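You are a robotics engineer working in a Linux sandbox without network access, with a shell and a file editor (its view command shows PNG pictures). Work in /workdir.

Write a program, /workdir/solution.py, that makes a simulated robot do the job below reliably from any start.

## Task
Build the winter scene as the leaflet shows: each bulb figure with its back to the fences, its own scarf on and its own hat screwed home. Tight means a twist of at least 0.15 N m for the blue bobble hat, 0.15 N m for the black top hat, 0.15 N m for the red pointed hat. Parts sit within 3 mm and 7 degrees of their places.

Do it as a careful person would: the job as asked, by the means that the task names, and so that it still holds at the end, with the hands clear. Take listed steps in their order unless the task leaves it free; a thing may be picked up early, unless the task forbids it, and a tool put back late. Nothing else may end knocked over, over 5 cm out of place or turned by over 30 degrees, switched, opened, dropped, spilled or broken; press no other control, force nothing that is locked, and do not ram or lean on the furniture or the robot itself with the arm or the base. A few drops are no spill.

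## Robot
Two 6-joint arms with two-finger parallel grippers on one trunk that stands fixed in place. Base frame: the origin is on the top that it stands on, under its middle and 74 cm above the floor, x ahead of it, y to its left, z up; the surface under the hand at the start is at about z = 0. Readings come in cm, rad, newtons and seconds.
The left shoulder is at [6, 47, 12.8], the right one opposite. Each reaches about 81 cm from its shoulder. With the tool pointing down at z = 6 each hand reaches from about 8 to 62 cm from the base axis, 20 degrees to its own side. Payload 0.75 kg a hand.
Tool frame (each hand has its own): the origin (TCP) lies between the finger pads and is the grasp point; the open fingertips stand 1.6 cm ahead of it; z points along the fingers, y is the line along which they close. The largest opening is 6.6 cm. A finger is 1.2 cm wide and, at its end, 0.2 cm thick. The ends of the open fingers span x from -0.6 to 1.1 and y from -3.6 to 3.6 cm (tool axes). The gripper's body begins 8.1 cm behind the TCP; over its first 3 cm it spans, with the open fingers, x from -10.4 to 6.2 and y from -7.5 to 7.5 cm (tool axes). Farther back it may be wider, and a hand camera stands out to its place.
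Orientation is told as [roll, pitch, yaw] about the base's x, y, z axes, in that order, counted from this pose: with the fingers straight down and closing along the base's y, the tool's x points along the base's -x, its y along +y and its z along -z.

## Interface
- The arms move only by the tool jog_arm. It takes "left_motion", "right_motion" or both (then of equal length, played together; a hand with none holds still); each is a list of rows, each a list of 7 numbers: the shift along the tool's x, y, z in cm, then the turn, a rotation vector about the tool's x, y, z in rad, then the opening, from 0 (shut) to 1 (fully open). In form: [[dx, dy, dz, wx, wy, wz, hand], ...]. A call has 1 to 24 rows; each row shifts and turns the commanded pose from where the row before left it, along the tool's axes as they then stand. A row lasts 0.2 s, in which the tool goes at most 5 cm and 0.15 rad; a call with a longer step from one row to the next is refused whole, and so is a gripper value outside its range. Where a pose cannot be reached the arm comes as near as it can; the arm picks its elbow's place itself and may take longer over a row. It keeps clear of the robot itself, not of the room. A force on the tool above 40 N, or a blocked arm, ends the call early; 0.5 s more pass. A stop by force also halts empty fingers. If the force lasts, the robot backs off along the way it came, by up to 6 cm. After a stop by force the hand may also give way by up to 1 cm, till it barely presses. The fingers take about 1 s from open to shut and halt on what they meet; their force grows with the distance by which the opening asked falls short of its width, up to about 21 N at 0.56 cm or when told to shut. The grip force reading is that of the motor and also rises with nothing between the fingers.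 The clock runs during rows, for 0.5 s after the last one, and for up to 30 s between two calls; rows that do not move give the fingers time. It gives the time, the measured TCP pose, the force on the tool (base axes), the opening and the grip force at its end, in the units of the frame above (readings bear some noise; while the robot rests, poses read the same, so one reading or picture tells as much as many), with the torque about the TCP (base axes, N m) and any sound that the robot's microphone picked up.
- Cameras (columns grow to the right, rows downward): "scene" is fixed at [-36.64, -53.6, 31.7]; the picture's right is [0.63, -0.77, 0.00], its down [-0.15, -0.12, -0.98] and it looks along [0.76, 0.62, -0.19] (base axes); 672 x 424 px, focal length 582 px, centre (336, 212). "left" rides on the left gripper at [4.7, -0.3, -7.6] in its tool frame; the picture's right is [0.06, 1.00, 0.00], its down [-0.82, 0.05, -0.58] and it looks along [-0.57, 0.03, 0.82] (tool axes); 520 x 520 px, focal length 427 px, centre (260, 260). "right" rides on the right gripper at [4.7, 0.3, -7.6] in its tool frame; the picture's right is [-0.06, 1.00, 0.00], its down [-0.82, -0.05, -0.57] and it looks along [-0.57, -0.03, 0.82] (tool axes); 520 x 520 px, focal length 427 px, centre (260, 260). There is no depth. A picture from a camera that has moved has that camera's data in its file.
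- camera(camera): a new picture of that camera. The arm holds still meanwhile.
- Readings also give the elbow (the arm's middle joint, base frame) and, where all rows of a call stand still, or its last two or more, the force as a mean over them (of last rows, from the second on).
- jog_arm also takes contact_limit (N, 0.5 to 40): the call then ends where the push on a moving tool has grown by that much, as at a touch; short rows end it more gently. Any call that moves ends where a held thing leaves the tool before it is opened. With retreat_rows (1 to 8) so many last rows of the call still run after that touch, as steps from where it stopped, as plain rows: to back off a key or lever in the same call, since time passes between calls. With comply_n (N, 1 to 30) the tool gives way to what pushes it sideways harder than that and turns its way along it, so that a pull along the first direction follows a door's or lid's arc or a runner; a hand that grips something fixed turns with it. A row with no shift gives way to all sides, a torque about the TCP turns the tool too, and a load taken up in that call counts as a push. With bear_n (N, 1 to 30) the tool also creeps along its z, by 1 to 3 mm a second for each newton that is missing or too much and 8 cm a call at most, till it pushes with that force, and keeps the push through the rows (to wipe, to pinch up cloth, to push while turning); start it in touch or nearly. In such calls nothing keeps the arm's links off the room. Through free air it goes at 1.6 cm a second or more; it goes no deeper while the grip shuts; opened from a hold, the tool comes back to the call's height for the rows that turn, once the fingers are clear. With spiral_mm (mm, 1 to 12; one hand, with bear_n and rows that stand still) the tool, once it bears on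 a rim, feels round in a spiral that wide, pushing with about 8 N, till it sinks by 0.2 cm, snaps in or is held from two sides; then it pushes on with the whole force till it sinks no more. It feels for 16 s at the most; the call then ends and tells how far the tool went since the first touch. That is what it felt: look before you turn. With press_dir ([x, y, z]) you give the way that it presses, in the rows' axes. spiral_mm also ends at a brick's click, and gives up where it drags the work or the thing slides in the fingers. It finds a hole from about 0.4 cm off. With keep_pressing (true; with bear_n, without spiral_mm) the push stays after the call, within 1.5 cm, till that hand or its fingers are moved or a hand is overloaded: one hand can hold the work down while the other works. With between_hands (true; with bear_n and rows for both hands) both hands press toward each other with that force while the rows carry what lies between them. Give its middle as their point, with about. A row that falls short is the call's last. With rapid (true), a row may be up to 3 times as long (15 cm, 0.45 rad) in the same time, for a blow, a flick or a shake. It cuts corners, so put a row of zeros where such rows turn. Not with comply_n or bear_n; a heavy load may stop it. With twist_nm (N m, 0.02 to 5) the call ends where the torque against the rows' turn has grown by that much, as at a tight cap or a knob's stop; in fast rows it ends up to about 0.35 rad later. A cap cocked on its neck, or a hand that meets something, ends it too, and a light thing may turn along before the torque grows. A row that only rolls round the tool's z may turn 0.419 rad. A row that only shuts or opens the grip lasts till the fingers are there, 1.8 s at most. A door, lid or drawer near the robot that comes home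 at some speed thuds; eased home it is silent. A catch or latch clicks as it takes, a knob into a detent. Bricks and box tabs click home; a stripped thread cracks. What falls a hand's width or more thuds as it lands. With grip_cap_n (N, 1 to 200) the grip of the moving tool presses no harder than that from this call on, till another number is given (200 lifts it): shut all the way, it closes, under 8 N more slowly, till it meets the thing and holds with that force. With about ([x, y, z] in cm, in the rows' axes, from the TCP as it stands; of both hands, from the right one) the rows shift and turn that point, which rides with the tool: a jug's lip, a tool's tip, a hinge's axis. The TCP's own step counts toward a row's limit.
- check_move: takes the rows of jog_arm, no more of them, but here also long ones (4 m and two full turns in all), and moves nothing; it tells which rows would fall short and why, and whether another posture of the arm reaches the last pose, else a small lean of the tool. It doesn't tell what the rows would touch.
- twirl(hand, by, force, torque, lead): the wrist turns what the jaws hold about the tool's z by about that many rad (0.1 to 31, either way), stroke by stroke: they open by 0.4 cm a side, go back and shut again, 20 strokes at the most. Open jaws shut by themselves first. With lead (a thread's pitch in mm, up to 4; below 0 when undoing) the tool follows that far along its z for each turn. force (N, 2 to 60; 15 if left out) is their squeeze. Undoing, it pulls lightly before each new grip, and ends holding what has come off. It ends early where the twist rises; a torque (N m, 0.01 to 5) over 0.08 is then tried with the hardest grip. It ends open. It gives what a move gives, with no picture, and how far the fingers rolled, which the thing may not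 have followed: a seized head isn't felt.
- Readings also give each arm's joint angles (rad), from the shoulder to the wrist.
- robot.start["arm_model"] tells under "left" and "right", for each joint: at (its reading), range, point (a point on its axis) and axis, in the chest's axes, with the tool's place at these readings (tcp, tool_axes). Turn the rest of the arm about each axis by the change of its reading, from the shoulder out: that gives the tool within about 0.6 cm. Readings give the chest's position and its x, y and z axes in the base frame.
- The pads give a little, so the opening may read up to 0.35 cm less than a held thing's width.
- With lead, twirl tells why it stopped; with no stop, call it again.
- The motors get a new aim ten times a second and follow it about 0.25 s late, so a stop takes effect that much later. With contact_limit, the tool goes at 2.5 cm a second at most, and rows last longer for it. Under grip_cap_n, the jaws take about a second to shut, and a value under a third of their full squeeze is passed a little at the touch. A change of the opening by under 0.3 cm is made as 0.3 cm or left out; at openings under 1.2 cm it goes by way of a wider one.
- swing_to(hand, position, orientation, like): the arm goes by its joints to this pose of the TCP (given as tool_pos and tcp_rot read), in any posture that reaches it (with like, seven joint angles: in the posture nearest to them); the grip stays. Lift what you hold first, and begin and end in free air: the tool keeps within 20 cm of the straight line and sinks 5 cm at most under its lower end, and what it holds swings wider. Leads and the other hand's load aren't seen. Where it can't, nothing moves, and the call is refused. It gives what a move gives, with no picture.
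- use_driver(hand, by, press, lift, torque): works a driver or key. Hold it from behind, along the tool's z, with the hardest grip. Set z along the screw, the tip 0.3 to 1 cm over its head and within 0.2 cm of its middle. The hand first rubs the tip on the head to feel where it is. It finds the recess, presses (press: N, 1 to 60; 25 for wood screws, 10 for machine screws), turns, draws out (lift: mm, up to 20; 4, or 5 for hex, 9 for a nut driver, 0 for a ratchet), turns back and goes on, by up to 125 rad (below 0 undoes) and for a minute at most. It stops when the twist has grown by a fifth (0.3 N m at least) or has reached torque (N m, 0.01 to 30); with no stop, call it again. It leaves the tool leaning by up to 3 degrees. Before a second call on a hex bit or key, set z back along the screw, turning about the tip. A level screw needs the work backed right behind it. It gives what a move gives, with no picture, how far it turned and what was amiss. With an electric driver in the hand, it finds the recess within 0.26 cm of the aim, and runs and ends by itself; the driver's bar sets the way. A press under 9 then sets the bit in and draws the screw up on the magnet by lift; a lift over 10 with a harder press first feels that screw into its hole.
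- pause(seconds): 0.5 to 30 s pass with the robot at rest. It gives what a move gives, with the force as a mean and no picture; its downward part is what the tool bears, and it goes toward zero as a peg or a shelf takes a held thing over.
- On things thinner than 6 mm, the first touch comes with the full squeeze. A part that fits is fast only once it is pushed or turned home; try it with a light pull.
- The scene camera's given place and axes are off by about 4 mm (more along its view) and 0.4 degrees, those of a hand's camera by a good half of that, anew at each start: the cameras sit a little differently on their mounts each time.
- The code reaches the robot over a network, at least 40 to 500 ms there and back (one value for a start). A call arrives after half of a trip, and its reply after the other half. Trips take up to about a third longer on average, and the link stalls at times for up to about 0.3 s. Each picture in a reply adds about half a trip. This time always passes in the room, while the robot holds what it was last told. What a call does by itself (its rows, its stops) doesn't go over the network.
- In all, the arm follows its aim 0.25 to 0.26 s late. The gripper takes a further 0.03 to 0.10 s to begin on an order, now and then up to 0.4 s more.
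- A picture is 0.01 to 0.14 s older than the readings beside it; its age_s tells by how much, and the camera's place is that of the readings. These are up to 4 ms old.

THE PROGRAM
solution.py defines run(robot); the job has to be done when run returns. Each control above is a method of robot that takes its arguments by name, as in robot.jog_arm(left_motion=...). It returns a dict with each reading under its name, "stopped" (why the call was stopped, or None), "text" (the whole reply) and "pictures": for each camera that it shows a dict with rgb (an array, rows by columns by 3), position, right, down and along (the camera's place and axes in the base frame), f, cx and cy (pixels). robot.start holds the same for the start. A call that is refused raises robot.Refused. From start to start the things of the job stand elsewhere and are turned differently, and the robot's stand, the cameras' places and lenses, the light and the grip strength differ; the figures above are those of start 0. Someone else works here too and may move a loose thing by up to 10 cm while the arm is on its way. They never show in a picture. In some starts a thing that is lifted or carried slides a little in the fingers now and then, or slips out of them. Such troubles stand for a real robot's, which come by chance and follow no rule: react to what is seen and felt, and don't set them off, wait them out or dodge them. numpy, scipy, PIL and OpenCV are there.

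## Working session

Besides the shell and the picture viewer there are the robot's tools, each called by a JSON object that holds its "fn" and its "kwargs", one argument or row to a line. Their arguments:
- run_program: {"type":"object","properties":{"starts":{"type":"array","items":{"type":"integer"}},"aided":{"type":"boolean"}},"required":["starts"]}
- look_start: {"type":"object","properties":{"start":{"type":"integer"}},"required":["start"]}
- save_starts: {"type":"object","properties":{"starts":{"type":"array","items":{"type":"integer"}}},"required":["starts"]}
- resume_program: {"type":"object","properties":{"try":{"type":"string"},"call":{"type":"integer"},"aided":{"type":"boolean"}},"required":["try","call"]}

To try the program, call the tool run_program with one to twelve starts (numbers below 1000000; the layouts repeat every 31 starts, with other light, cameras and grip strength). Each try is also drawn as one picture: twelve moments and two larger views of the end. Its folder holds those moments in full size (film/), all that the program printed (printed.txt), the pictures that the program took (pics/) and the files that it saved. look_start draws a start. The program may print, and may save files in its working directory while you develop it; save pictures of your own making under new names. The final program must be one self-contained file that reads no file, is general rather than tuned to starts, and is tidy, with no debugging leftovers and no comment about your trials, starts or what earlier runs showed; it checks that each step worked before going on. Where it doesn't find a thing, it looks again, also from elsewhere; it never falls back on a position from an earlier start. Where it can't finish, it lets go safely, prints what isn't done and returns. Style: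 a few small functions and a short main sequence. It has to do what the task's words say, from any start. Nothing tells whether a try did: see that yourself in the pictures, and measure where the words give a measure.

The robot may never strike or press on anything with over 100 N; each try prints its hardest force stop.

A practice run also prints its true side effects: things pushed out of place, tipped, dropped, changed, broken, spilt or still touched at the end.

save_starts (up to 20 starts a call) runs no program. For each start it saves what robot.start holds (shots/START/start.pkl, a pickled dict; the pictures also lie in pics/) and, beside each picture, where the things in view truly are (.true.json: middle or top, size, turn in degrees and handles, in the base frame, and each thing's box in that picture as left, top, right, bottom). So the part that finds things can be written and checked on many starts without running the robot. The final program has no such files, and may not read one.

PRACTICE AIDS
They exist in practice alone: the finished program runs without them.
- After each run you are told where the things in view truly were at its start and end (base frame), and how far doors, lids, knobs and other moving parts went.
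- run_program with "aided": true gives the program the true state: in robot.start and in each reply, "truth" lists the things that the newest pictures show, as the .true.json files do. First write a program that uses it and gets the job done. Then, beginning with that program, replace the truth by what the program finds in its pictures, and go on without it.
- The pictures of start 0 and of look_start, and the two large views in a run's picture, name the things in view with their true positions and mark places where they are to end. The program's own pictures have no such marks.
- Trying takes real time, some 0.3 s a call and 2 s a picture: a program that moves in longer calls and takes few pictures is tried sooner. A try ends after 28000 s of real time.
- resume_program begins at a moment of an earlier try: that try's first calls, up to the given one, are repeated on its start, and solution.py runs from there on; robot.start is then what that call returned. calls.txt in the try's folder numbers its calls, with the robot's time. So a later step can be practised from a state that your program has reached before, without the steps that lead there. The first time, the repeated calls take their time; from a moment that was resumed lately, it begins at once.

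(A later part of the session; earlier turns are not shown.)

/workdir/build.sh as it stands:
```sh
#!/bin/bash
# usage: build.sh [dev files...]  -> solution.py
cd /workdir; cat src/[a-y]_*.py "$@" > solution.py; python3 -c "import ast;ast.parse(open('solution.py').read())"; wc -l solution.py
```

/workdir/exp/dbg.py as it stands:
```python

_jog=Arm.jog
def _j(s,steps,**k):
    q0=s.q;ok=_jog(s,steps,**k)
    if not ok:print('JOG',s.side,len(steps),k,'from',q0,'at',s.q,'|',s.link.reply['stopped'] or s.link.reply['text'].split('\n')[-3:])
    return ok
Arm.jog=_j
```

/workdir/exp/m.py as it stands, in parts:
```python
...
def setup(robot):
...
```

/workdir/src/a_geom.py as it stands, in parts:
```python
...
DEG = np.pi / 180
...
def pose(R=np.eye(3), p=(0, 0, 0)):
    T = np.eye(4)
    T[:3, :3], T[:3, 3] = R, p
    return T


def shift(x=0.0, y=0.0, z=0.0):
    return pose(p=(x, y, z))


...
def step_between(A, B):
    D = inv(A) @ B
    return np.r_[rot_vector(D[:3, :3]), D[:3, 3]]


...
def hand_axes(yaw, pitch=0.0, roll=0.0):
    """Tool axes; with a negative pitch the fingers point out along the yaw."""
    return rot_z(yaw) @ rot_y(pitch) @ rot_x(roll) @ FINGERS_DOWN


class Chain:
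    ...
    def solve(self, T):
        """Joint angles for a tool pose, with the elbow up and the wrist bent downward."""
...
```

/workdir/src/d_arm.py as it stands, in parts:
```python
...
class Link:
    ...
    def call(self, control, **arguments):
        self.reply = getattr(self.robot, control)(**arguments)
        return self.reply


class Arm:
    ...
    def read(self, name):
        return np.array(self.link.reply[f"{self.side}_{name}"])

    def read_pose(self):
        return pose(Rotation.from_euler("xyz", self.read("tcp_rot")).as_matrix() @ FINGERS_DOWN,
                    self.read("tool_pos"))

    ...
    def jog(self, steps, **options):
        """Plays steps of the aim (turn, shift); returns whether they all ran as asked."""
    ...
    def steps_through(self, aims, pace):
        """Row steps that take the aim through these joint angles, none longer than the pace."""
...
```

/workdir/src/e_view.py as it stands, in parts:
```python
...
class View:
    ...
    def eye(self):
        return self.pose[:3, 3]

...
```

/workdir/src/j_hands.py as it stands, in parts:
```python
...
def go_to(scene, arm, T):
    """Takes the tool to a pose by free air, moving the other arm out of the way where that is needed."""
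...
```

{"fn": "run_program", "kwargs": {
  "starts": [1,3],
  "aided": true
}}

```text
start 1: the program ran to its end; ended at 534 s after 250 calls; force stops 0; side effects: none; picture: runs/025_start1/film.png
truly, at the start (base frame, cm): pale blue plaque middle [24.3, 2.2, 0.9], turned 169.0 degrees; penguin bulb middle [45.2, 33.8, 6.6], turned -91.0 degrees; yellow scarf ring middle [31.5, -35.9, 2.0], turned 90.0 degrees; snowman bulb middle [45.1, 26.3, 6.6], turned -1.0 degrees; red scarf ring middle [31.6, -20.3, 2.0], turned 90.0 degrees; elf bulb middle [50.8, 44.2, 6.6], turned 68.0 degrees; purple scarf ring middle [31.6, -28.1, 2.0], turned 90.0 degrees; wooden fir tree middle [38.2, 34.9, 5.7], turned -143.0 degrees; craft stick fence middle [29.4, 40.1, 4.0], turned -91.0 degrees; wooden fir tree middle [36.0, 26.0, 5.7], turned 89.0 degrees; craft stick fence middle [29.1, 28.1, 4.0], turned -91.0 degrees; blue bobble hat middle [45.9, -27.9, 3.1], turned 4.0 degrees; black top hat middle [46.5, -36.0, 2.5], turned 86.0 degrees; red pointed hat middle [46.5, -14.9, 1.7], turned -51.0 degrees; hat board middle [37.6, -28.1, 0.8], turned -90.0 degrees; figure board middle [38.2, 33.9, 1.2], turned -91.0 degrees
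truly, at the end (base frame, cm): pale blue plaque middle [24.3, 2.1, 0.9], turned 169.0 degrees; penguin bulb middle [30.6, 0.2, 4.4], turned 140.0 degrees; yellow scarf ring middle [31.5, -35.9, 2.0], turned 90.0 degrees; snowman bulb middle [44.9, 16.6, 2.6], turned -1.0 degrees; red scarf ring middle [31.6, -20.3, 2.0], turned 90.0 degrees; elf bulb middle [4.7, 7.2, 2.6], turned 4.0 degrees; purple scarf ring middle [31.6, -28.1, 2.0], turned 90.0 degrees; wooden fir tree middle [35.8, -4.2, 5.6], turned -74.0 degrees; craft stick fence middle [27.4, -2.5, 4.7], turned 166.0 degrees; wooden fir tree middle [36.1, 26.0, 5.7], turned 88.0 degrees; craft stick fence middle [18.7, -1.9, 3.9], turned 169.0 degrees; blue bobble hat middle [45.9, -27.9, 3.1], turned 4.0 degrees; black top hat middle [46.5, -36.0, 2.5], turned 86.0 degrees; red pointed hat middle [46.5, -14.9, 1.7], turned -51.0 degrees; hat board middle [37.6, -28.1, 0.8], turned -90.0 degrees; winter scene leaflet middle [63.0, 2.5, 13.3], turned -90.0 degrees

start 3: the program ran to its end; ended at 371 s after 172 calls; force stops 0; side effects: none; picture: runs/025_start3/film.png
truly, at the start (base frame, cm): pale blue plaque middle [24.1, 12.6, 0.9], turned -7.0 degrees; penguin bulb middle [44.7, 37.3, 6.6], turned -92.0 degrees; yellow scarf ring middle [31.0, -30.3, 2.0], turned 90.0 degrees; snowman bulb middle [44.4, 29.8, 6.6], turned -2.0 degrees; red scarf ring middle [31.0, -14.7, 2.0], turned 90.0 degrees; elf bulb middle [45.0, 44.8, 6.6], turned -92.0 degrees; purple scarf ring middle [31.0, -22.5, 2.0], turned 90.0 degrees; wooden fir tree middle [36.0, 45.7, 5.7], turned 88.0 degrees; craft stick fence middle [29.0, 44.0, 4.0], turned -92.0 degrees; wooden fir tree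 middle [32.9, 27.2, 5.7], turned -120.0 degrees; craft stick fence middle [28.4, 32.0, 4.0], turned -92.0 degrees; blue bobble hat middle [49.7, -29.8, 3.1], turned 16.0 degrees; black top hat middle [40.1, -29.9, 2.5], turned 3.0 degrees; red pointed hat middle [48.3, -14.0, 2.2], turned 66.0 degrees; hat board middle [37.0, -22.5, 0.8], turned -90.0 degrees; figure board middle [37.7, 37.6, 1.2], turned -92.0 degrees
truly, at the end (base frame, cm): pale blue plaque middle [24.1, 12.7, 0.9], turned -8.0 degrees; penguin bulb middle [14.8, 11.2, 6.5], turned -8.0 degrees; yellow scarf ring middle [31.0, -30.3, 2.0], turned 90.0 degrees; snowman bulb middle [23.8, 9.9, 6.5], turned -8.0 degrees; red scarf ring middle [31.0, -14.7, 2.0], turned 90.0 degrees; elf bulb middle [32.7, 8.7, 6.5], turned -7.0 degrees; purple scarf ring middle [31.0, -22.5, 2.0], turned 90.0 degrees; wooden fir tree middle [12.3, 18.4, 5.6], turned 12.0 degrees; craft stick fence middle [20.2, 18.4, 3.9], turned -8.0 degrees; wooden fir tree middle [37.1, 15.0, 5.6], turned 32.0 degrees; craft stick fence middle [29.5, 17.1, 3.9], turned -8.0 degrees; blue bobble hat middle [49.7, -29.8, 3.1], turned 16.0 degrees; black top hat middle [40.1, -29.9, 2.5], turned 3.0 degrees; red pointed hat middle [48.3, -14.0, 2.2], turned 66.0 degrees; winter scene leaflet middle [63.0, 7.5, 13.3], turned -90.0 degrees; figure board middle [37.7, 37.6, 1.2], turned -92.0 degrees
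```

```bash
cd /workdir && cat runs/025*/out.txt
```

```text
G [0.21 0.25] -0.25751234937741185
penguin left 0.03 pitch 0.0 0.0s
 grip 2.44 d[ 0.06 -0.02  0.03] tilt 0.3 yaw 0.0
 views [(0, array([ -3., -19.,  17.])), (1, array([ 17., -15.,  11.])), (2, array([ 5., -1., 19.]))] fit 246 0.66 d[ 0.07 -0.32 -0.01] tilt 1.6 yaw 3.3 | plaque d[ 0.01 -0.01  0.01] tilt 0.0 yaw -0.0
  truth err [ 0.59 -0.37 -0.84] yaw 3.9 tilt 1 1.7
  peck [-0.37  2.02 -1.  ] tilt 0.7 yaw -0.2 [ 1.  -2.8  8. ]
  peck [-2.29 -1.4  -0.85] tilt 0.4 yaw 0.3 [ 2.7 -5.  10.5]
  peck [ 0.81  0.89 -1.11] tilt 0.4 yaw -0.4 [ 2.6 -6.  11.6]
  peck [-2.38 -2.01 -0.85] tilt 0.4 yaw 0.2 [ 1.6 -1.9 10.1]
  peck [-0.3   0.49 -1.36] tilt 0.2 yaw -0.1 [ 2.  -3.   7.8]
 views [(3, array([ 14., -11.,   9.])), (4, array([-15., -13.,  17.])), (5, array([ 5., -1., 19.]))] fit 263 0.68 d[ 0.28 -0.01  0.12] tilt 1.6 yaw -4.3 | plaque d[-0.03 -0.01 -0.01] tilt 0.0 yaw -0.0
  truth err [-0.49 -0.61 -0.93] yaw -0.8 tilt 2 1.8
  peck [-0.63  1.97 -0.57] tilt 0.7 yaw 0.1 [-2.1  4.8  3.8]
  peck [-2.42 -1.82 -0.38] tilt 0.3 yaw 0.1 [ 2.7 -5.7 10.8]
  peck [-1.06  0.43 -1.04] tilt 0.2 yaw 0.1 [ 4.7 -4.1 10.5]
  peck [ 2.62  1.6  -0.43] tilt 0.3 yaw -0.0 [ 3.1 -5.2 11.7]
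  peck [-1.22 -0.91 -1.19] tilt 0.4 yaw -0.6 [ 3.2 -6.3  9.3]
 views [(6, array([-15., -13.,  17.])), (7, array([ 14., -11.,  10.])), (8, array([ 5., -1., 19.]))] fit 270 0.71 d[ 0.67 -0.09  0.1 ] tilt 3.9 yaw -0.3 | plaque d[ 0.01  0.   -0.  ] tilt 0.0 yaw -0.0
  truth err [-0.58 -0.99  0.1 ] yaw -0.0 tilt 4 4.2
  peck [ 1.98  3.39 -0.18] tilt 0.6 yaw -0.1 [-0.9  1.5  4.7]
  peck [-0.28  0.55 -1.41] tilt 0.3 yaw 0.0 [ 1.8 -1.3  5. ]
  peck [ 0.33 -1.12 -4.2 ] tilt 0.4 yaw 0.2 [-1.2  3.5  0.5]
 home [ -1.04  -0.43 -10.93] [ 1.6 -1.2  3. ] 2.44
 truth [([33.7, 3.2, 6.5], 169.0, 0)] [([24.3, 2.2, 0.9], 169.0, 0)] goal [33.68  3.23  6.44] 5.5s
snowman left 0.21 pitch 0.0 0.2s
 grip 0.0 d[ 0.06 -0.03 -0.02] tilt 0.0 yaw 0.1
 LOST
elf left 0.61 pitch 10.000000000000028 0.6s
 grip 2.46 d[ 0.02 -0.    0.04] tilt 0.1 yaw -0.0
 views [(10, array([ 10., -17.,  17.])), (11, array([ -6., -28.,  14.])), (12, array([ 6.,  2., 18.]))] fit 270 0.7 d[ 0.11  0.08 -0.17] tilt 1.3 yaw 0.6 | plaque d[-0.   -0.02  0.01] tilt 0.0 yaw 0.0
  truth err [-0.3   0.52 -0.87] yaw 0.3 tilt 1 1.1
  peck [ 1.5   3.19 -0.47] tilt 0.6 yaw -0.0 [ 1.6 -0.3 13.8]
  peck [-0.94  0.71 -1.39] tilt 0.2 yaw 0.1 [ 1.  -2.8 12.7]
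  peck [ 0.92  0.64 -1.24] tilt 0.1 yaw -0.3 [ 0.1 -1.1 11.5]
  peck [ 1.24  0.76 -1.21] tilt 0.2 yaw 0.0 [ 1.  -0.7 11. ]
  peck [-0.58 -0.71 -1.41] tilt 0.3 yaw -0.1 [ 0.8 -2.  13.1]
 views [(13, array([  4., -22.,  12.])), (14, array([19., -8., 16.])), (15, array([ 6.,  2., 18.]))] fit 262 0.66 d[ 0.06 -0.62 -0.13] tilt 3.5 yaw -2.4 | plaque d[-0.01  0.01  0.  ] tilt 0.0 yaw 0.0
  truth err [ 0.12 -0.13 -0.25] yaw -1.6 tilt 3 3.5
  peck [-0.17 -0.11 -1.94] tilt 0.1 yaw 0.2 [ 1.2  0.  12.3]
  peck [ 0.39 -0.02 -2.12] tilt 0.0 yaw -0.2 [ 1.9 -0.6 10.9]
  peck [ 0.86  0.35 -1.69] tilt 0.1 yaw 0.0 [ 2.3 -1.  11.9]
  peck [-0.05 -0.16 -1.33] tilt 0.3 yaw -0.1 [ 1.1 -0.9 12.8]
  peck [-1.37 -0.04 -1.06] tilt 0.4 yaw 0.5 [ 0.7 -2.  14.4]
 views [(16, array([ 11., -17.,  17.])), (17, array([ -3., -20.,  17.])), (18, array([ 6.,  3., 17.]))] fit 282 0.71 d[-0.15 -0.26 -0.17] tilt 1.9 yaw 3.4 | plaque d[-0.01  0.04  0.01] tilt 0.0 yaw 0.1
  truth err [-0.63  0.09 -1.64] yaw 1.2 tilt 2 2.1
  peck [-0.05  0.57 -1.38] tilt 0.3 yaw 0.4 [-0.4 -0.4 11.1]
  peck [ 0.08  1.15 -1.61] tilt 0.3 yaw 0.0 [ 1.6 -0.3 13.1]
  peck [-0.08 -0.2  -0.95] tilt 0.1 yaw 0.1 [ 1.2 -1.9 13.4]
  peck [ 1.47  1.02 -1.17] tilt 0.4 yaw 0.1 [ 0.9 -0.4 14.7]
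  peck [ 0.23 -0.23 -1.25] tilt 0.1 yaw -0.1 [ 0.9 -0.6 14.6]
 home [ 1.29  4.44 -1.92] [-0.4  0.7 20.5] 2.5
 truth [([4.7, 7.2, 2.6], 4.0, 105)] [([24.3, 2.2, 0.9], 169.0, 0)] goal [16.02  6.62  6.46] 6.1s
first fence left 0.42 pitch 0.0 0.1s
 grip 0.7 d[-0.06 -0.04  0.1 ] tilt 0.3 yaw 0.3
 views [(20, array([ -5., -19.,  15.])), (21, array([17., -6.,  9.])), (22, array([ 5., -1., 13.]))] fit 154 0.25 d[-0.13 -0.15 -0.33] tilt 3.1 yaw 2.0 | plaque d[0.   0.02 0.  ] tilt 0.0 yaw -0.0
  truth err [ 3.93  0.55 -2.73] yaw 2.3 tilt 25 2.7
  peck [0.64 3.3  6.48] tilt 1.0 yaw -0.4 [-4.1  1.1 18.1]
  peck [0.44 3.1  6.24] tilt 0.6 yaw 0.3 [-1.2 -2.9 18.4]
  peck [0.1  1.57 5.94] tilt 0.3 yaw -0.3 [-2.1 -1.6 18. ]
  peck [0.14 1.15 5.48] tilt 0.3 yaw 0.4 [-0.9 -6.3 18.5]
  peck [-4.96 -6.01  5.02] tilt 0.8 yaw 0.2 [-1.  -2.9 19.2]
 views [(23, array([-10., -16.,  17.])), (24, array([ 17., -15.,  10.])), (25, array([ 5., -1., 13.]))] fit 183 0.26 d[-0.35 -0.63  0.45] tilt 13.9 yaw 0.5 | plaque d[-0.04 -0.04 -0.  ] tilt 0.0 yaw -0.0
  truth err [-3.02  0.46 -0.82] yaw 2.6 tilt 21 15.3
  peck [-13.41  -2.92   5.88] tilt 1.7 yaw 1.1 [ 3.   4.1 19.4]
  peck [-9.39 -2.32  4.77] tilt 0.9 yaw 0.7 [ 3.3  2.7 17.6]
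  peck [-5.26 -0.56  4.16] tilt 0.3 yaw 0.4 [ 4.3  2.9 16.5]
  peck [-0.17  1.15  3.1 ] tilt 0.2 yaw 0.3 [ 4.1  2.3 17.7]
  peck [3.86 2.37 2.53] tilt 0.2 yaw -0.0 [ 3.1  1.2 17. ]
 views [(26, array([  3., -17.,   9.])), (27, array([16., -6.,  9.])), (28, array([ 4.,  2., 13.]))] fit 134 0.21 d[ 0.02  0.12 -0.03] tilt 2.2 yaw 0.9 | plaque d[-0.01  0.06 -0.01] tilt 0.0 yaw 0.1
  truth err [-1.05  3.15 -6.84] yaw -2.4 tilt 28 0.9
  peck [-2.69  2.28 -0.03] tilt 0.7 yaw 0.1 [ 2.5 -3.1 12.1]
  peck [ 1.07 -1.85 -0.84] tilt 0.4 yaw -0.2 [-0.8  0.9 14.8]
  peck [ 0.47 -0.63 -1.11] tilt 0.2 yaw -0.1 [ 0.1 -0.4 14.1]
  peck [ 1.61  0.36 -1.31] tilt 0.4 yaw 0.1 [-0.7  0.9 15. ]
  peck [ 1.28 -0.19 -1.48] tilt 0.0 yaw -0.2 [ 0.1 -0.6 13.7]
 home [-0.74  2.23 -1.82] [-2.2  4.8 19.8] 0.72
 truth [([27.3, -2.9, 5.3], 171.0, 43), ([29.2, 28.2, 4.0], -92.0, 0)] [([24.3, 2.1, 0.9], 169.0, 0)] goal [28.04 -3.67  3.91] 8.2s
second fence left 0.65 pitch 10.000000000000028 0.1s
 grip 0.7 d[ 0.07 -0.1   0.12] tilt 0.2 yaw 0.0
 views [(30, array([ -3., -20.,  16.])), (31, array([21., -8., 11.])), (32, array([ 6., -1., 12.]))] fit 377 0.71 d[-0.02 -0.31 -0.21] tilt 0.2 yaw -0.0 | plaque d[-0.01  0.04  0.01] tilt 0.0 yaw -0.1
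  truth err [0.25 0.26 0.98] yaw 0.1 tilt 0 0.2
  peck [ 0.63  0.11 -6.64] tilt 0.2 yaw -0.0 [ 0.  -1.1  2.4]
 home [  0.19   0.91 -10.35] [ 2.3 -4.  11.4] 0.7
 truth [([27.4, -2.5, 4.7], 164.0, 71), ([18.7, -1.9, 3.9], 169.0, 0)] [([24.3, 2.1, 0.9], 169.0, 0)] goal [18.8  -1.93  3.92] 3.2s
first tree left 1.5 pitch 10.000000000000028 2.9s
 grip 3.82 d[-0.08  0.14  0.08] tilt 0.3 yaw 0.4
 views [(34, array([ 17., -15.,  12.])), (35, array([-12., -19.,  11.])), (36, array([-4.,  4., 10.]))] fit 166 0.57 d[-0.21  0.17 -0.49] tilt 1.2 yaw 0.1 | plaque d[ 0.03 -0.   -0.01] tilt 0.0 yaw 0.0
  truth err [-0.11 -0.25 -0.22] yaw 0.2 tilt 1 1.1
  peck [ 1.48 -1.92 -0.14] tilt 0.5 yaw 0.1 [-3.5  6.5  5.1]
  peck [ 1.29  0.5  -1.13] tilt 0.3 yaw -0.3 [ 2.3 -4.2  7.2]
  peck [ 1.8  -1.15 -0.48] tilt 0.2 yaw 0.0 [ 4.8 -5.9  8.1]
  peck [ 1.64 -0.96 -0.68] tilt 0.4 yaw -0.1 [ 3.6 -5.9  7. ]
  peck [-0.77 -1.49 -0.3 ] tilt 0.2 yaw 0.0 [ 0.7 -1.8  4.8]
 views [(37, array([ 17., -15.,  11.])), (38, array([-12., -20.,  11.])), (39, array([-5.,  4., 11.]))] fit 158 0.56 d[-0.34 -0.2  -0.  ] tilt 7.8 yaw -0.3 | plaque d[-0.01  0.01  0.  ] tilt 0.0 yaw -0.0
  truth err [ 0.35 -0.65 -0.21] yaw 1.2 tilt 9 9.1
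  peck [ 2.67 -0.14 -0.19] tilt 0.8 yaw -0.1 [ 1.7 -1.8  6. ]
  peck [-0.06  1.61 -0.03] tilt 0.4 yaw 0.3 [-0.9  2.3  5.1]
  peck [ 1.42 -0.89 -0.61] tilt 0.4 yaw -0.3 [ 2.6 -3.2  7.5]
  peck [ 0.18  1.27 -0.35] tilt 0.3 yaw 0.2 [-0.3  2.   5.6]
  peck [-1.33 -1.89 -0.36] tilt 0.5 yaw -0.2 [-4.1  7.2  6. ]
 views [(40, array([  9., -16.,  10.])), (41, array([-18., -14.,  12.])), (42, array([-5.,  4., 10.]))] fit 153 0.53 d[-0.33 -0.18  0.04] tilt 9.6 yaw -0.4 | plaque d[-0.02 -0.    0.01] tilt 0.0 yaw 0.0
  truth err [-1.    0.57  0.35] yaw 1.8 tilt 9 10.3
  peck [ 0.46  0.1  -4.57] tilt 0.1 yaw -0.2 [ 1.  -1.   1.9]
 home [  1.04   0.21 -10.67] [ 1.3 -1.5  5.6] 3.82
 truth [([35.8, -4.2, 5.6], -74.0, 0), ([36.1, 26.0, 5.7], 88.0, 0)] [([24.3, 2.1, 0.9], 169.0, 0)] goal [35.87 -4.22  5.61] 13.2s
second tree no plan
G [-0.27  0.16] -0.47226899792927995
penguin left 0.6 pitch 10.000000000000028 0.7s
 grip 2.44 d[-0.13  0.05 -0.09] tilt 0.2 yaw -0.1
 views [(0, array([21., -8., 11.])), (1, array([  3., -22.,  11.])), (2, array([ 5.,  3., 17.]))] fit 238 0.62 d[-0.13  0.01 -0.37] tilt 0.4 yaw 0.7 | plaque d[-0.03 -0.08 -0.01] tilt 0.0 yaw -0.2
  truth err [ 0.62  0.16 -0.27] yaw 1.5 tilt 0 0.5
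  peck [-1.14 -0.14 -6.23] tilt 0.2 yaw 0.1 [ 0.3 -0.6  2.5]
 home [ -0.57  -0.82 -11.62] [ 1.2 -1.   9.8] 2.44
 truth [([14.8, 11.0, 6.5], -8.0, 0)] [([24.1, 12.6, 0.9], -7.0, 0)] goal [14.78 10.87  6.43] 2.9s
snowman left 0.17 pitch 0.0 0.2s
 grip 2.44 d[0.09 0.05 0.04] tilt 0.1 yaw -0.1
 views [(4, array([ 10., -19.,  12.])), (5, array([ -5., -22.,  12.])), (6, array([-5.,  0., 18.]))] fit 310 0.81 d[-0.18  0.24 -0.3 ] tilt 0.5 yaw 0.1 | plaque d[-0.    0.04  0.  ] tilt 0.0 yaw 0.0
  truth err [ 0.35  0.32 -0.32] yaw 0.6 tilt 0 0.6
  peck [ 0.86  0.64 -6.21] tilt 0.2 yaw 0.3 [ 1.2 -1.   2.9]
 home [  1.     0.26 -10.9 ] [ 0.6 -3.2 12.3] 2.44
 truth [([23.7, 9.8, 6.5], -7.0, 0)] [([24.1, 12.6, 0.9], -7.0, 0)] goal [23.71  9.79  6.43] 2.2s
elf left 0.01 pitch 0.0 0.0s
 grip 2.44 d[-0.07 -0.02  0.1 ] tilt 0.1 yaw 0.0
 views [(8, array([ 10., -20.,  12.])), (9, array([-15., -13.,  17.])), (10, array([-5.,  0., 18.]))] fit 241 0.62 d[-0.1   0.12 -0.36] tilt 0.4 yaw -0.1 | plaque d[0.02 0.01 0.01] tilt 0.0 yaw -0.0
  truth err [0.08 0.02 0.13] yaw 1.0 tilt 0 0.7
  peck [ 0.93  0.38 -5.12] tilt 0.2 yaw 0.1 [ 1.4 -1.4  2.9]
 home [  0.65   0.81 -11.32] [ 1.1 -0.6  8.4] 2.44
 truth [([32.7, 8.7, 6.5], -7.0, 0)] [([24.1, 12.6, 0.9], -7.0, 0)] goal [32.66  8.68  6.45] 2.1s
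first fence left 0.34 pitch 0.0 0.1s
 grip 0.72 d[-0.19 -0.07  0.11] tilt 0.2 yaw 0.1
 views [(12, array([ -3., -20.,  16.])), (13, array([ 18., -17.,  19.])), (14, array([-4.,  0., 13.]))] fit 489 0.75 d[-0.04  0.02 -0.08] tilt 0.2 yaw 0.1 | plaque d[-0.05  0.01 -0.  ] tilt 0.0 yaw 0.2
  truth err [-0.28 -0.77  1.6 ] yaw 0.7 tilt 0 0.2
  peck [ 0.69 -0.22 -6.36] tilt 0.3 yaw -0.5 [ 0.3 -1.   3.6]
 home [  1.07  -0.53 -10.26] [-2.4  1.6 15. ] 0.72
 truth [([20.1, 18.2, 3.9], -7.0, 0), ([28.5, 32.0, 4.0], -92.0, 0)] [([24.1, 12.6, 0.9], -7.0, 0)] goal [19.97 18.13  3.9 ] 2.8s
second fence left 0.13 pitch 0.0 0.0s
 grip 0.72 d[ 0.02 -0.08  0.18] tilt 0.2 yaw 0.1
 views [(16, array([ -3., -19.,  16.])), (17, array([ 13., -14.,  25.])), (18, array([-5.,  0., 13.]))] fit 441 0.71 d[-0.07  0.15 -0.17] tilt 0.5 yaw 0.2 | plaque d[0.01 0.02 0.  ] tilt 0.0 yaw -0.0
  truth err [0.2  0.04 1.45] yaw 1.0 tilt 0 0.4
  peck [ 0.3  -0.22 -5.82] tilt 0.1 yaw -0.0 [-0.4 -0.4  2.4]
 home [  0.47  -0.82 -10.11] [-0.5 -2.1 14.2] 0.72
 truth [([20.1, 18.2, 3.9], -7.0, 0), ([29.4, 17.0, 3.9], -7.0, 0)] [([24.1, 12.6, 0.9], -7.0, 0)] goal [29.31 17.01  3.9 ] 2.8s
first tree left 1.21 pitch 19.99999999999997 4.1s
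 grip 3.84 d[-0.04  0.    0.06] tilt 0.3 yaw 0.3
 views [(20, array([  1., -19.,  26.])), (21, array([ 15., -14.,  16.])), (22, array([5., 5., 9.]))] fit 109 0.51 d[-0.07  0.15 -0.15] tilt 1.4 yaw -0.1 | plaque d[ 0.03 -0.11 -0.  ] tilt 0.0 yaw 0.1
  truth err [ 0.06 -1.01  0.55] yaw 0.7 tilt 1 1.5
  peck [-0.01 -0.04 -6.63] tilt 0.3 yaw -0.0 [ 1.1 -1.   2.6]
 home [ -0.9   -1.1  -10.77] [-0.6  3.6 16.6] 3.8
 truth [([12.3, 18.4, 5.6], 12.0, 0), ([32.9, 27.2, 5.7], -120.0, 0)] [([24.1, 12.7, 0.9], -8.0, 0)] goal [12.13 17.98  5.59] 7.2s
second tree left 0.28 pitch 0.0 1.5s
 grip 3.84 d[ 0.06  0.08 -0.16] tilt 0.2 yaw -0.1
 views [(24, array([-15., -13.,  16.])), (25, array([ 11., -20.,  11.])), (26, array([-4., -1., 11.]))] fit 159 0.65 d[ 0.15  0.39 -0.28] tilt 0.5 yaw 0.1 | plaque d[0.03 0.2  0.  ] tilt 0.0 yaw -0.3
  truth err [-0.47 -1.41  0.33] yaw -0.7 tilt 0 0.3
  peck [ 0.86 -0.24 -6.74] tilt 0.1 yaw -0.0 [-0.4  0.5  2.7]
 home [  0.53  -0.25 -11.03] [ 0.7 -2.1 12.2] 3.84
 truth [([12.3, 18.4, 5.6], 12.0, 0), ([37.1, 15.0, 5.6], 32.0, 0)] [([24.1, 12.7, 0.9], -8.0, 0)] goal [37.01 15.11  5.61] 5.0s
```

```bash
cd /workdir && cat > exp/m2.py <<'EOF'
def run(robot):
    sc=setup(robot);np.set_printoptions(precision=2);rg=np.random.default_rng(0)
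    a=sc.arms[1];T=pose(hand_axes(0.8,0),(30,-20,20));go_to(sc,a,T);sc.link.call('pause',seconds=30)
    a.jog([np.zeros(6)]);P0=a.read_pose();J0=np.delete(a.read('joint angles'),2);q0=a.q
    def show(w):s=step_between(P0,a.read_pose());print('%-5s'%w,s[3:]*10,s[:3]/DEG,(np.delete(a.read('joint angles'),2)-J0)/DEG)
    aim=a.motors.solve(a.aim);A0=a.aim.copy()
    def to(T,n=1):a.jog([step_between(a.aim,T)/n]*n)
    for k in range(8):
        to(shift(z=1.5)@A0,2);to(shift(z=rg.normal()*.0)@A0,4);show('z')
    for k in range(8):
        a.jog(a.steps_through([aim-np.eye(6)[1]*2*DEG*u for u in(.5,1)],3));a.jog(a.steps_through([aim-np.eye(6)[1]*2*DEG*u for u in(.75,.5,.25,0)],3));show('sh')
    for k in range(12):
        aim[1]+=.3*DEG;a.jog(a.steps_through([aim],3));show('shd')
    for k in range(12):
        to(shift(z=-.2)@a.aim);show('zd')
EOF
./build.sh exp/dbg.py exp/m.py exp/m2.py
```

```text
1383 solution.py
```

{"fn": "run_program", "kwargs": {
  "starts": [1],
  "aided": true
}}

```text
start 1: the program ran to its end; ended at 98 s after 60 calls; force stops 0; side effects: none; picture: runs/026_start1/film.png
truly, at the start (base frame, cm): pale blue plaque middle [24.3, 2.2, 0.9], turned 169.0 degrees; penguin bulb middle [45.2, 33.8, 6.6], turned -91.0 degrees; yellow scarf ring middle [31.5, -35.9, 2.0], turned 90.0 degrees; snowman bulb middle [45.1, 26.3, 6.6], turned -1.0 degrees; red scarf ring middle [31.6, -20.3, 2.0], turned 90.0 degrees; elf bulb middle [50.8, 44.2, 6.6], turned 68.0 degrees; purple scarf ring middle [31.6, -28.1, 2.0], turned 90.0 degrees; wooden fir tree middle [38.2, 34.9, 5.7], turned -143.0 degrees; craft stick fence middle [29.4, 40.1, 4.0], turned -91.0 degrees; wooden fir tree middle [36.0, 26.0, 5.7], turned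 89.0 degrees; craft stick fence middle [29.1, 28.1, 4.0], turned -91.0 degrees; blue bobble hat middle [45.9, -27.9, 3.1], turned 4.0 degrees; black top hat middle [46.5, -36.0, 2.5], turned 86.0 degrees; red pointed hat middle [46.5, -14.9, 1.7], turned -51.0 degrees; hat board middle [37.6, -28.1, 0.8], turned -90.0 degrees; figure board middle [38.2, 33.9, 1.2], turned -91.0 degrees
truly, at the end (base frame, cm): pale blue plaque middle [24.3, 2.2, 0.9], turned 169.0 degrees; penguin bulb middle [45.2, 33.8, 6.6], turned -91.0 degrees; yellow scarf ring middle [31.5, -35.9, 2.0], turned 90.0 degrees; snowman bulb middle [45.1, 26.3, 6.6], turned -1.0 degrees; red scarf ring middle [31.6, -20.3, 2.0], turned 90.0 degrees; purple scarf ring middle [31.6, -28.1, 2.0], turned 90.0 degrees; craft stick fence middle [29.4, 40.1, 4.0], turned -91.0 degrees; wooden fir tree middle [36.0, 26.0, 5.7], turned 89.0 degrees; craft stick fence middle [29.1, 28.1, 4.0], turned -91.0 degrees; blue bobble hat middle [45.9, -27.9, 3.1], turned 4.0 degrees; black top hat middle [46.5, -36.0, 2.5], turned 86.0 degrees; red pointed hat middle [46.5, -14.9, 1.7], turned -51.0 degrees; hat board middle [37.6, -28.1, 0.8], turned -90.0 degrees; figure board middle [38.2, 33.9, 1.2], turned -91.0 degrees; winter scene leaflet middle [63.0, 2.5, 13.3], turned -90.0 degrees; yellow t-shirt middle [43.2, -51.9, 3.1], its own corners (two of the hem, then the upper outer ends) [[44.3, -55.1, 0.9], [45.0, -52.5, 0.1], [51.8, -46.1, 0.1], [33.2, -54.6, 0.2]], the middle of its top edge [41.5, -47.5, 0.2], 21% lying open
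```

```bash
cd /workdir && cat runs/026*/out.txt; ls runs/025_start1/film runs/025_start1/pics | head -60
```

```text
G [0.21 0.25] -0.25751234937741185
z     [-1.68  0.06 -2.91] [ 0.   -0.4   0.03] [ 0.    0.   -0.63  0.    0.17  0.  ]
z     [-1.81  0.14 -3.92] [ 0.   -0.4   0.03] [ 0.    0.   -0.8   0.    0.34  0.  ]
z     [-2.22  0.28 -4.43] [-0.   -0.51  0.04] [ 0.    0.06 -0.92  0.    0.34  0.  ]
z     [-2.22  0.29 -4.23] [-0.   -0.51  0.04] [ 0.    0.06 -0.8   0.    0.29  0.  ]
z     [-2.3   0.19 -4.73] [-0.   -0.52 -0.02] [ 0.    0.06 -0.92  0.    0.46  0.  ]
z     [-2.27  0.45 -5.05] [-0.   -0.51  0.04] [ 0.    0.06 -1.03  0.    0.57  0.  ]
z     [-1.57  0.46 -4.15] [ 0.   -0.29  0.02] [ 0.    0.06 -0.92  0.    0.57  0.  ]
z     [-1.57  0.47 -3.95] [ 0.   -0.29  0.02] [ 0.    0.06 -0.8   0.    0.57  0.  ]
sh    [-1.53  0.07 -4.52] [ 0.11 -0.51  0.04] [ 0.   -0.11 -0.74 -0.11  0.34  0.  ]
sh    [-1.12 -0.06 -3.91] [ 0.23 -0.29  0.02] [ 0.11  0.06 -0.74 -0.23  0.46  0.  ]
sh    [-1.23  0.19 -4.53] [ 0.11 -0.51  0.04] [ 0.11 -0.11 -0.63 -0.11  0.29  0.11]
sh    [-1.23  0.2  -4.43] [ 0.11 -0.51  0.04] [ 0.11 -0.11 -0.63 -0.11  0.34  0.11]
sh    [-1.36  0.43 -3.34] [ 0.11 -0.51  0.1 ] [ 0.11 -0.11 -0.52 -0.11  0.17  0.23]
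sh    [-0.57  0.59 -3.15] [ 0.11 -0.28  0.14] [ 0.11 -0.11 -0.52  0.    0.29  0.29]
sh    [-0.82  0.96 -4.18] [ 0.   -0.66  0.34] [ 0.23 -0.23 -0.4   0.    0.06  0.52]
sh    [-0.66  1.11 -3.89] [-0.11 -0.78  0.34] [ 0.23 -0.34 -0.34  0.    0.    0.52]
shd   [-1.09  1.42 -0.31] [ 0.11 -0.09  0.29] [ 0.23  0.17 -0.34  0.    0.06  0.52]
shd   [-1.78  1.71  0.87] [0.11 0.02 0.29] [ 0.23  0.4  -0.34  0.    0.    0.52]
shd   [-1.92  1.92  3.57] [0.23 0.59 0.24] [ 0.23  0.86 -0.34  0.    0.06  0.52]
shd   [-1.97  2.24  4.85] [0.23 0.71 0.23] [ 0.23  1.09 -0.34  0.    0.06  0.52]
shd   [-1.7   2.37  8.85] [0.4  1.62 0.16] [ 0.23  1.66 -0.34  0.    0.34  0.52]
shd   [-2.19  2.51  9.24] [0.4  1.62 0.16] [ 0.23  1.78 -0.34  0.    0.29  0.52]
shd   [-3.49  3.17  9.99] [0.28 1.27 0.07] [ 0.23  1.89 -0.34  0.   -0.11  0.52]
shd   [-3.31  3.07 13.51] [0.51 2.14 0.12] [ 0.23  2.41 -0.34  0.    0.06  0.52]
shd   [-3.92  3.38 14.09] [0.4  2.01 0.01] [ 0.23  2.46 -0.34  0.    0.    0.52]
shd   [-3.91  3.79 17.77] [0.62 2.94 0.05] [ 0.23  3.09 -0.34  0.    0.17  0.52]
shd   [-4.62  3.9  18.36] [0.57 2.71 0.07] [ 0.23  3.21 -0.34  0.    0.    0.52]
shd   [-4.19  4.15 22.15] [ 0.68  3.62 -0.01] [ 0.23  3.78 -0.34  0.    0.29  0.52]
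zd    [-4.96  4.3  22.44] [0.68 3.39 0.01] [ 0.23  3.78 -0.34  0.    0.06  0.52]
zd    [-5.72  4.6  22.72] [ 0.57  3.21 -0.09] [ 0.23  3.9  -0.34  0.   -0.23  0.52]
zd    [-6.43  4.8  24.61] [ 0.63  3.1  -0.08] [ 0.23  4.01  0.    0.   -0.63  0.52]
zd    [-5.93  5.   26.8 ] [ 0.63  3.21 -0.09] [ 0.23  4.01  0.29  0.   -1.03  0.52]
zd    [-6.3   4.96 28.71] [ 0.63  3.1  -0.08] [ 0.23  4.07  0.57  0.   -1.43  0.52]
zd    [-6.22  5.15 30.4 ] [ 0.63  3.1  -0.08] [ 0.23  4.07  0.86  0.   -1.72  0.57]
zd    [-6.08  5.3  32.59] [ 0.63  3.1  -0.08] [ 0.29  4.18  1.2   0.   -2.12  0.57]
zd    [-5.99  5.65 34.47] [ 0.63  3.1  -0.08] [ 0.29  4.18  1.49  0.   -2.41  0.69]
zd    [-5.77  5.86 36.56] [ 0.63  3.21 -0.09] [ 0.29  4.3   1.89  0.   -2.81  0.69]
zd    [-5.42  6.04 38.46] [ 0.57  3.1  -0.08] [ 0.29  4.3   2.18  0.   -3.21  0.69]
zd    [-5.57  6.09 40.86] [ 0.57  3.1  -0.08] [ 0.29  4.35  2.58  0.   -3.72  0.8 ]
zd    [-5.79  6.21 43.16] [ 0.57  3.1  -0.08] [ 0.29  4.47  2.75  0.   -4.01  0.8 ]
runs/025_start1/film:
00_0s.png
01_29s.png
02_53s.png
03_82s.png
04_109s.png
05_140s.png
06_168s.png
07_213s.png
08_272s.png
09_342s.png
10_434s.png
11_534s.png

runs/025_start1/pics:
000_left.json
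000_left.png
000_right.json
000_right.png
000_scene.json
000_scene.png
018_right.json
018_right.png
021_right.json
021_right.png
022_left.json
022_left.png
035_right.json
035_right.png
039_right.json
039_right.png
040_left.json
040_left.png
053_right.json
053_right.png
057_right.json
057_right.png
058_left.json
058_left.png
070_right.json
070_right.png
099_right.json
099_right.png
101_right.json
101_right.png
102_left.json
102_left.png
114_right.json
114_right.png
117_right.json
117_right.png
118_left.json
118_left.png
129_right.json
129_right.png
132_right.json
132_right.png
133_left.json
133_left.png
145_right.json
```

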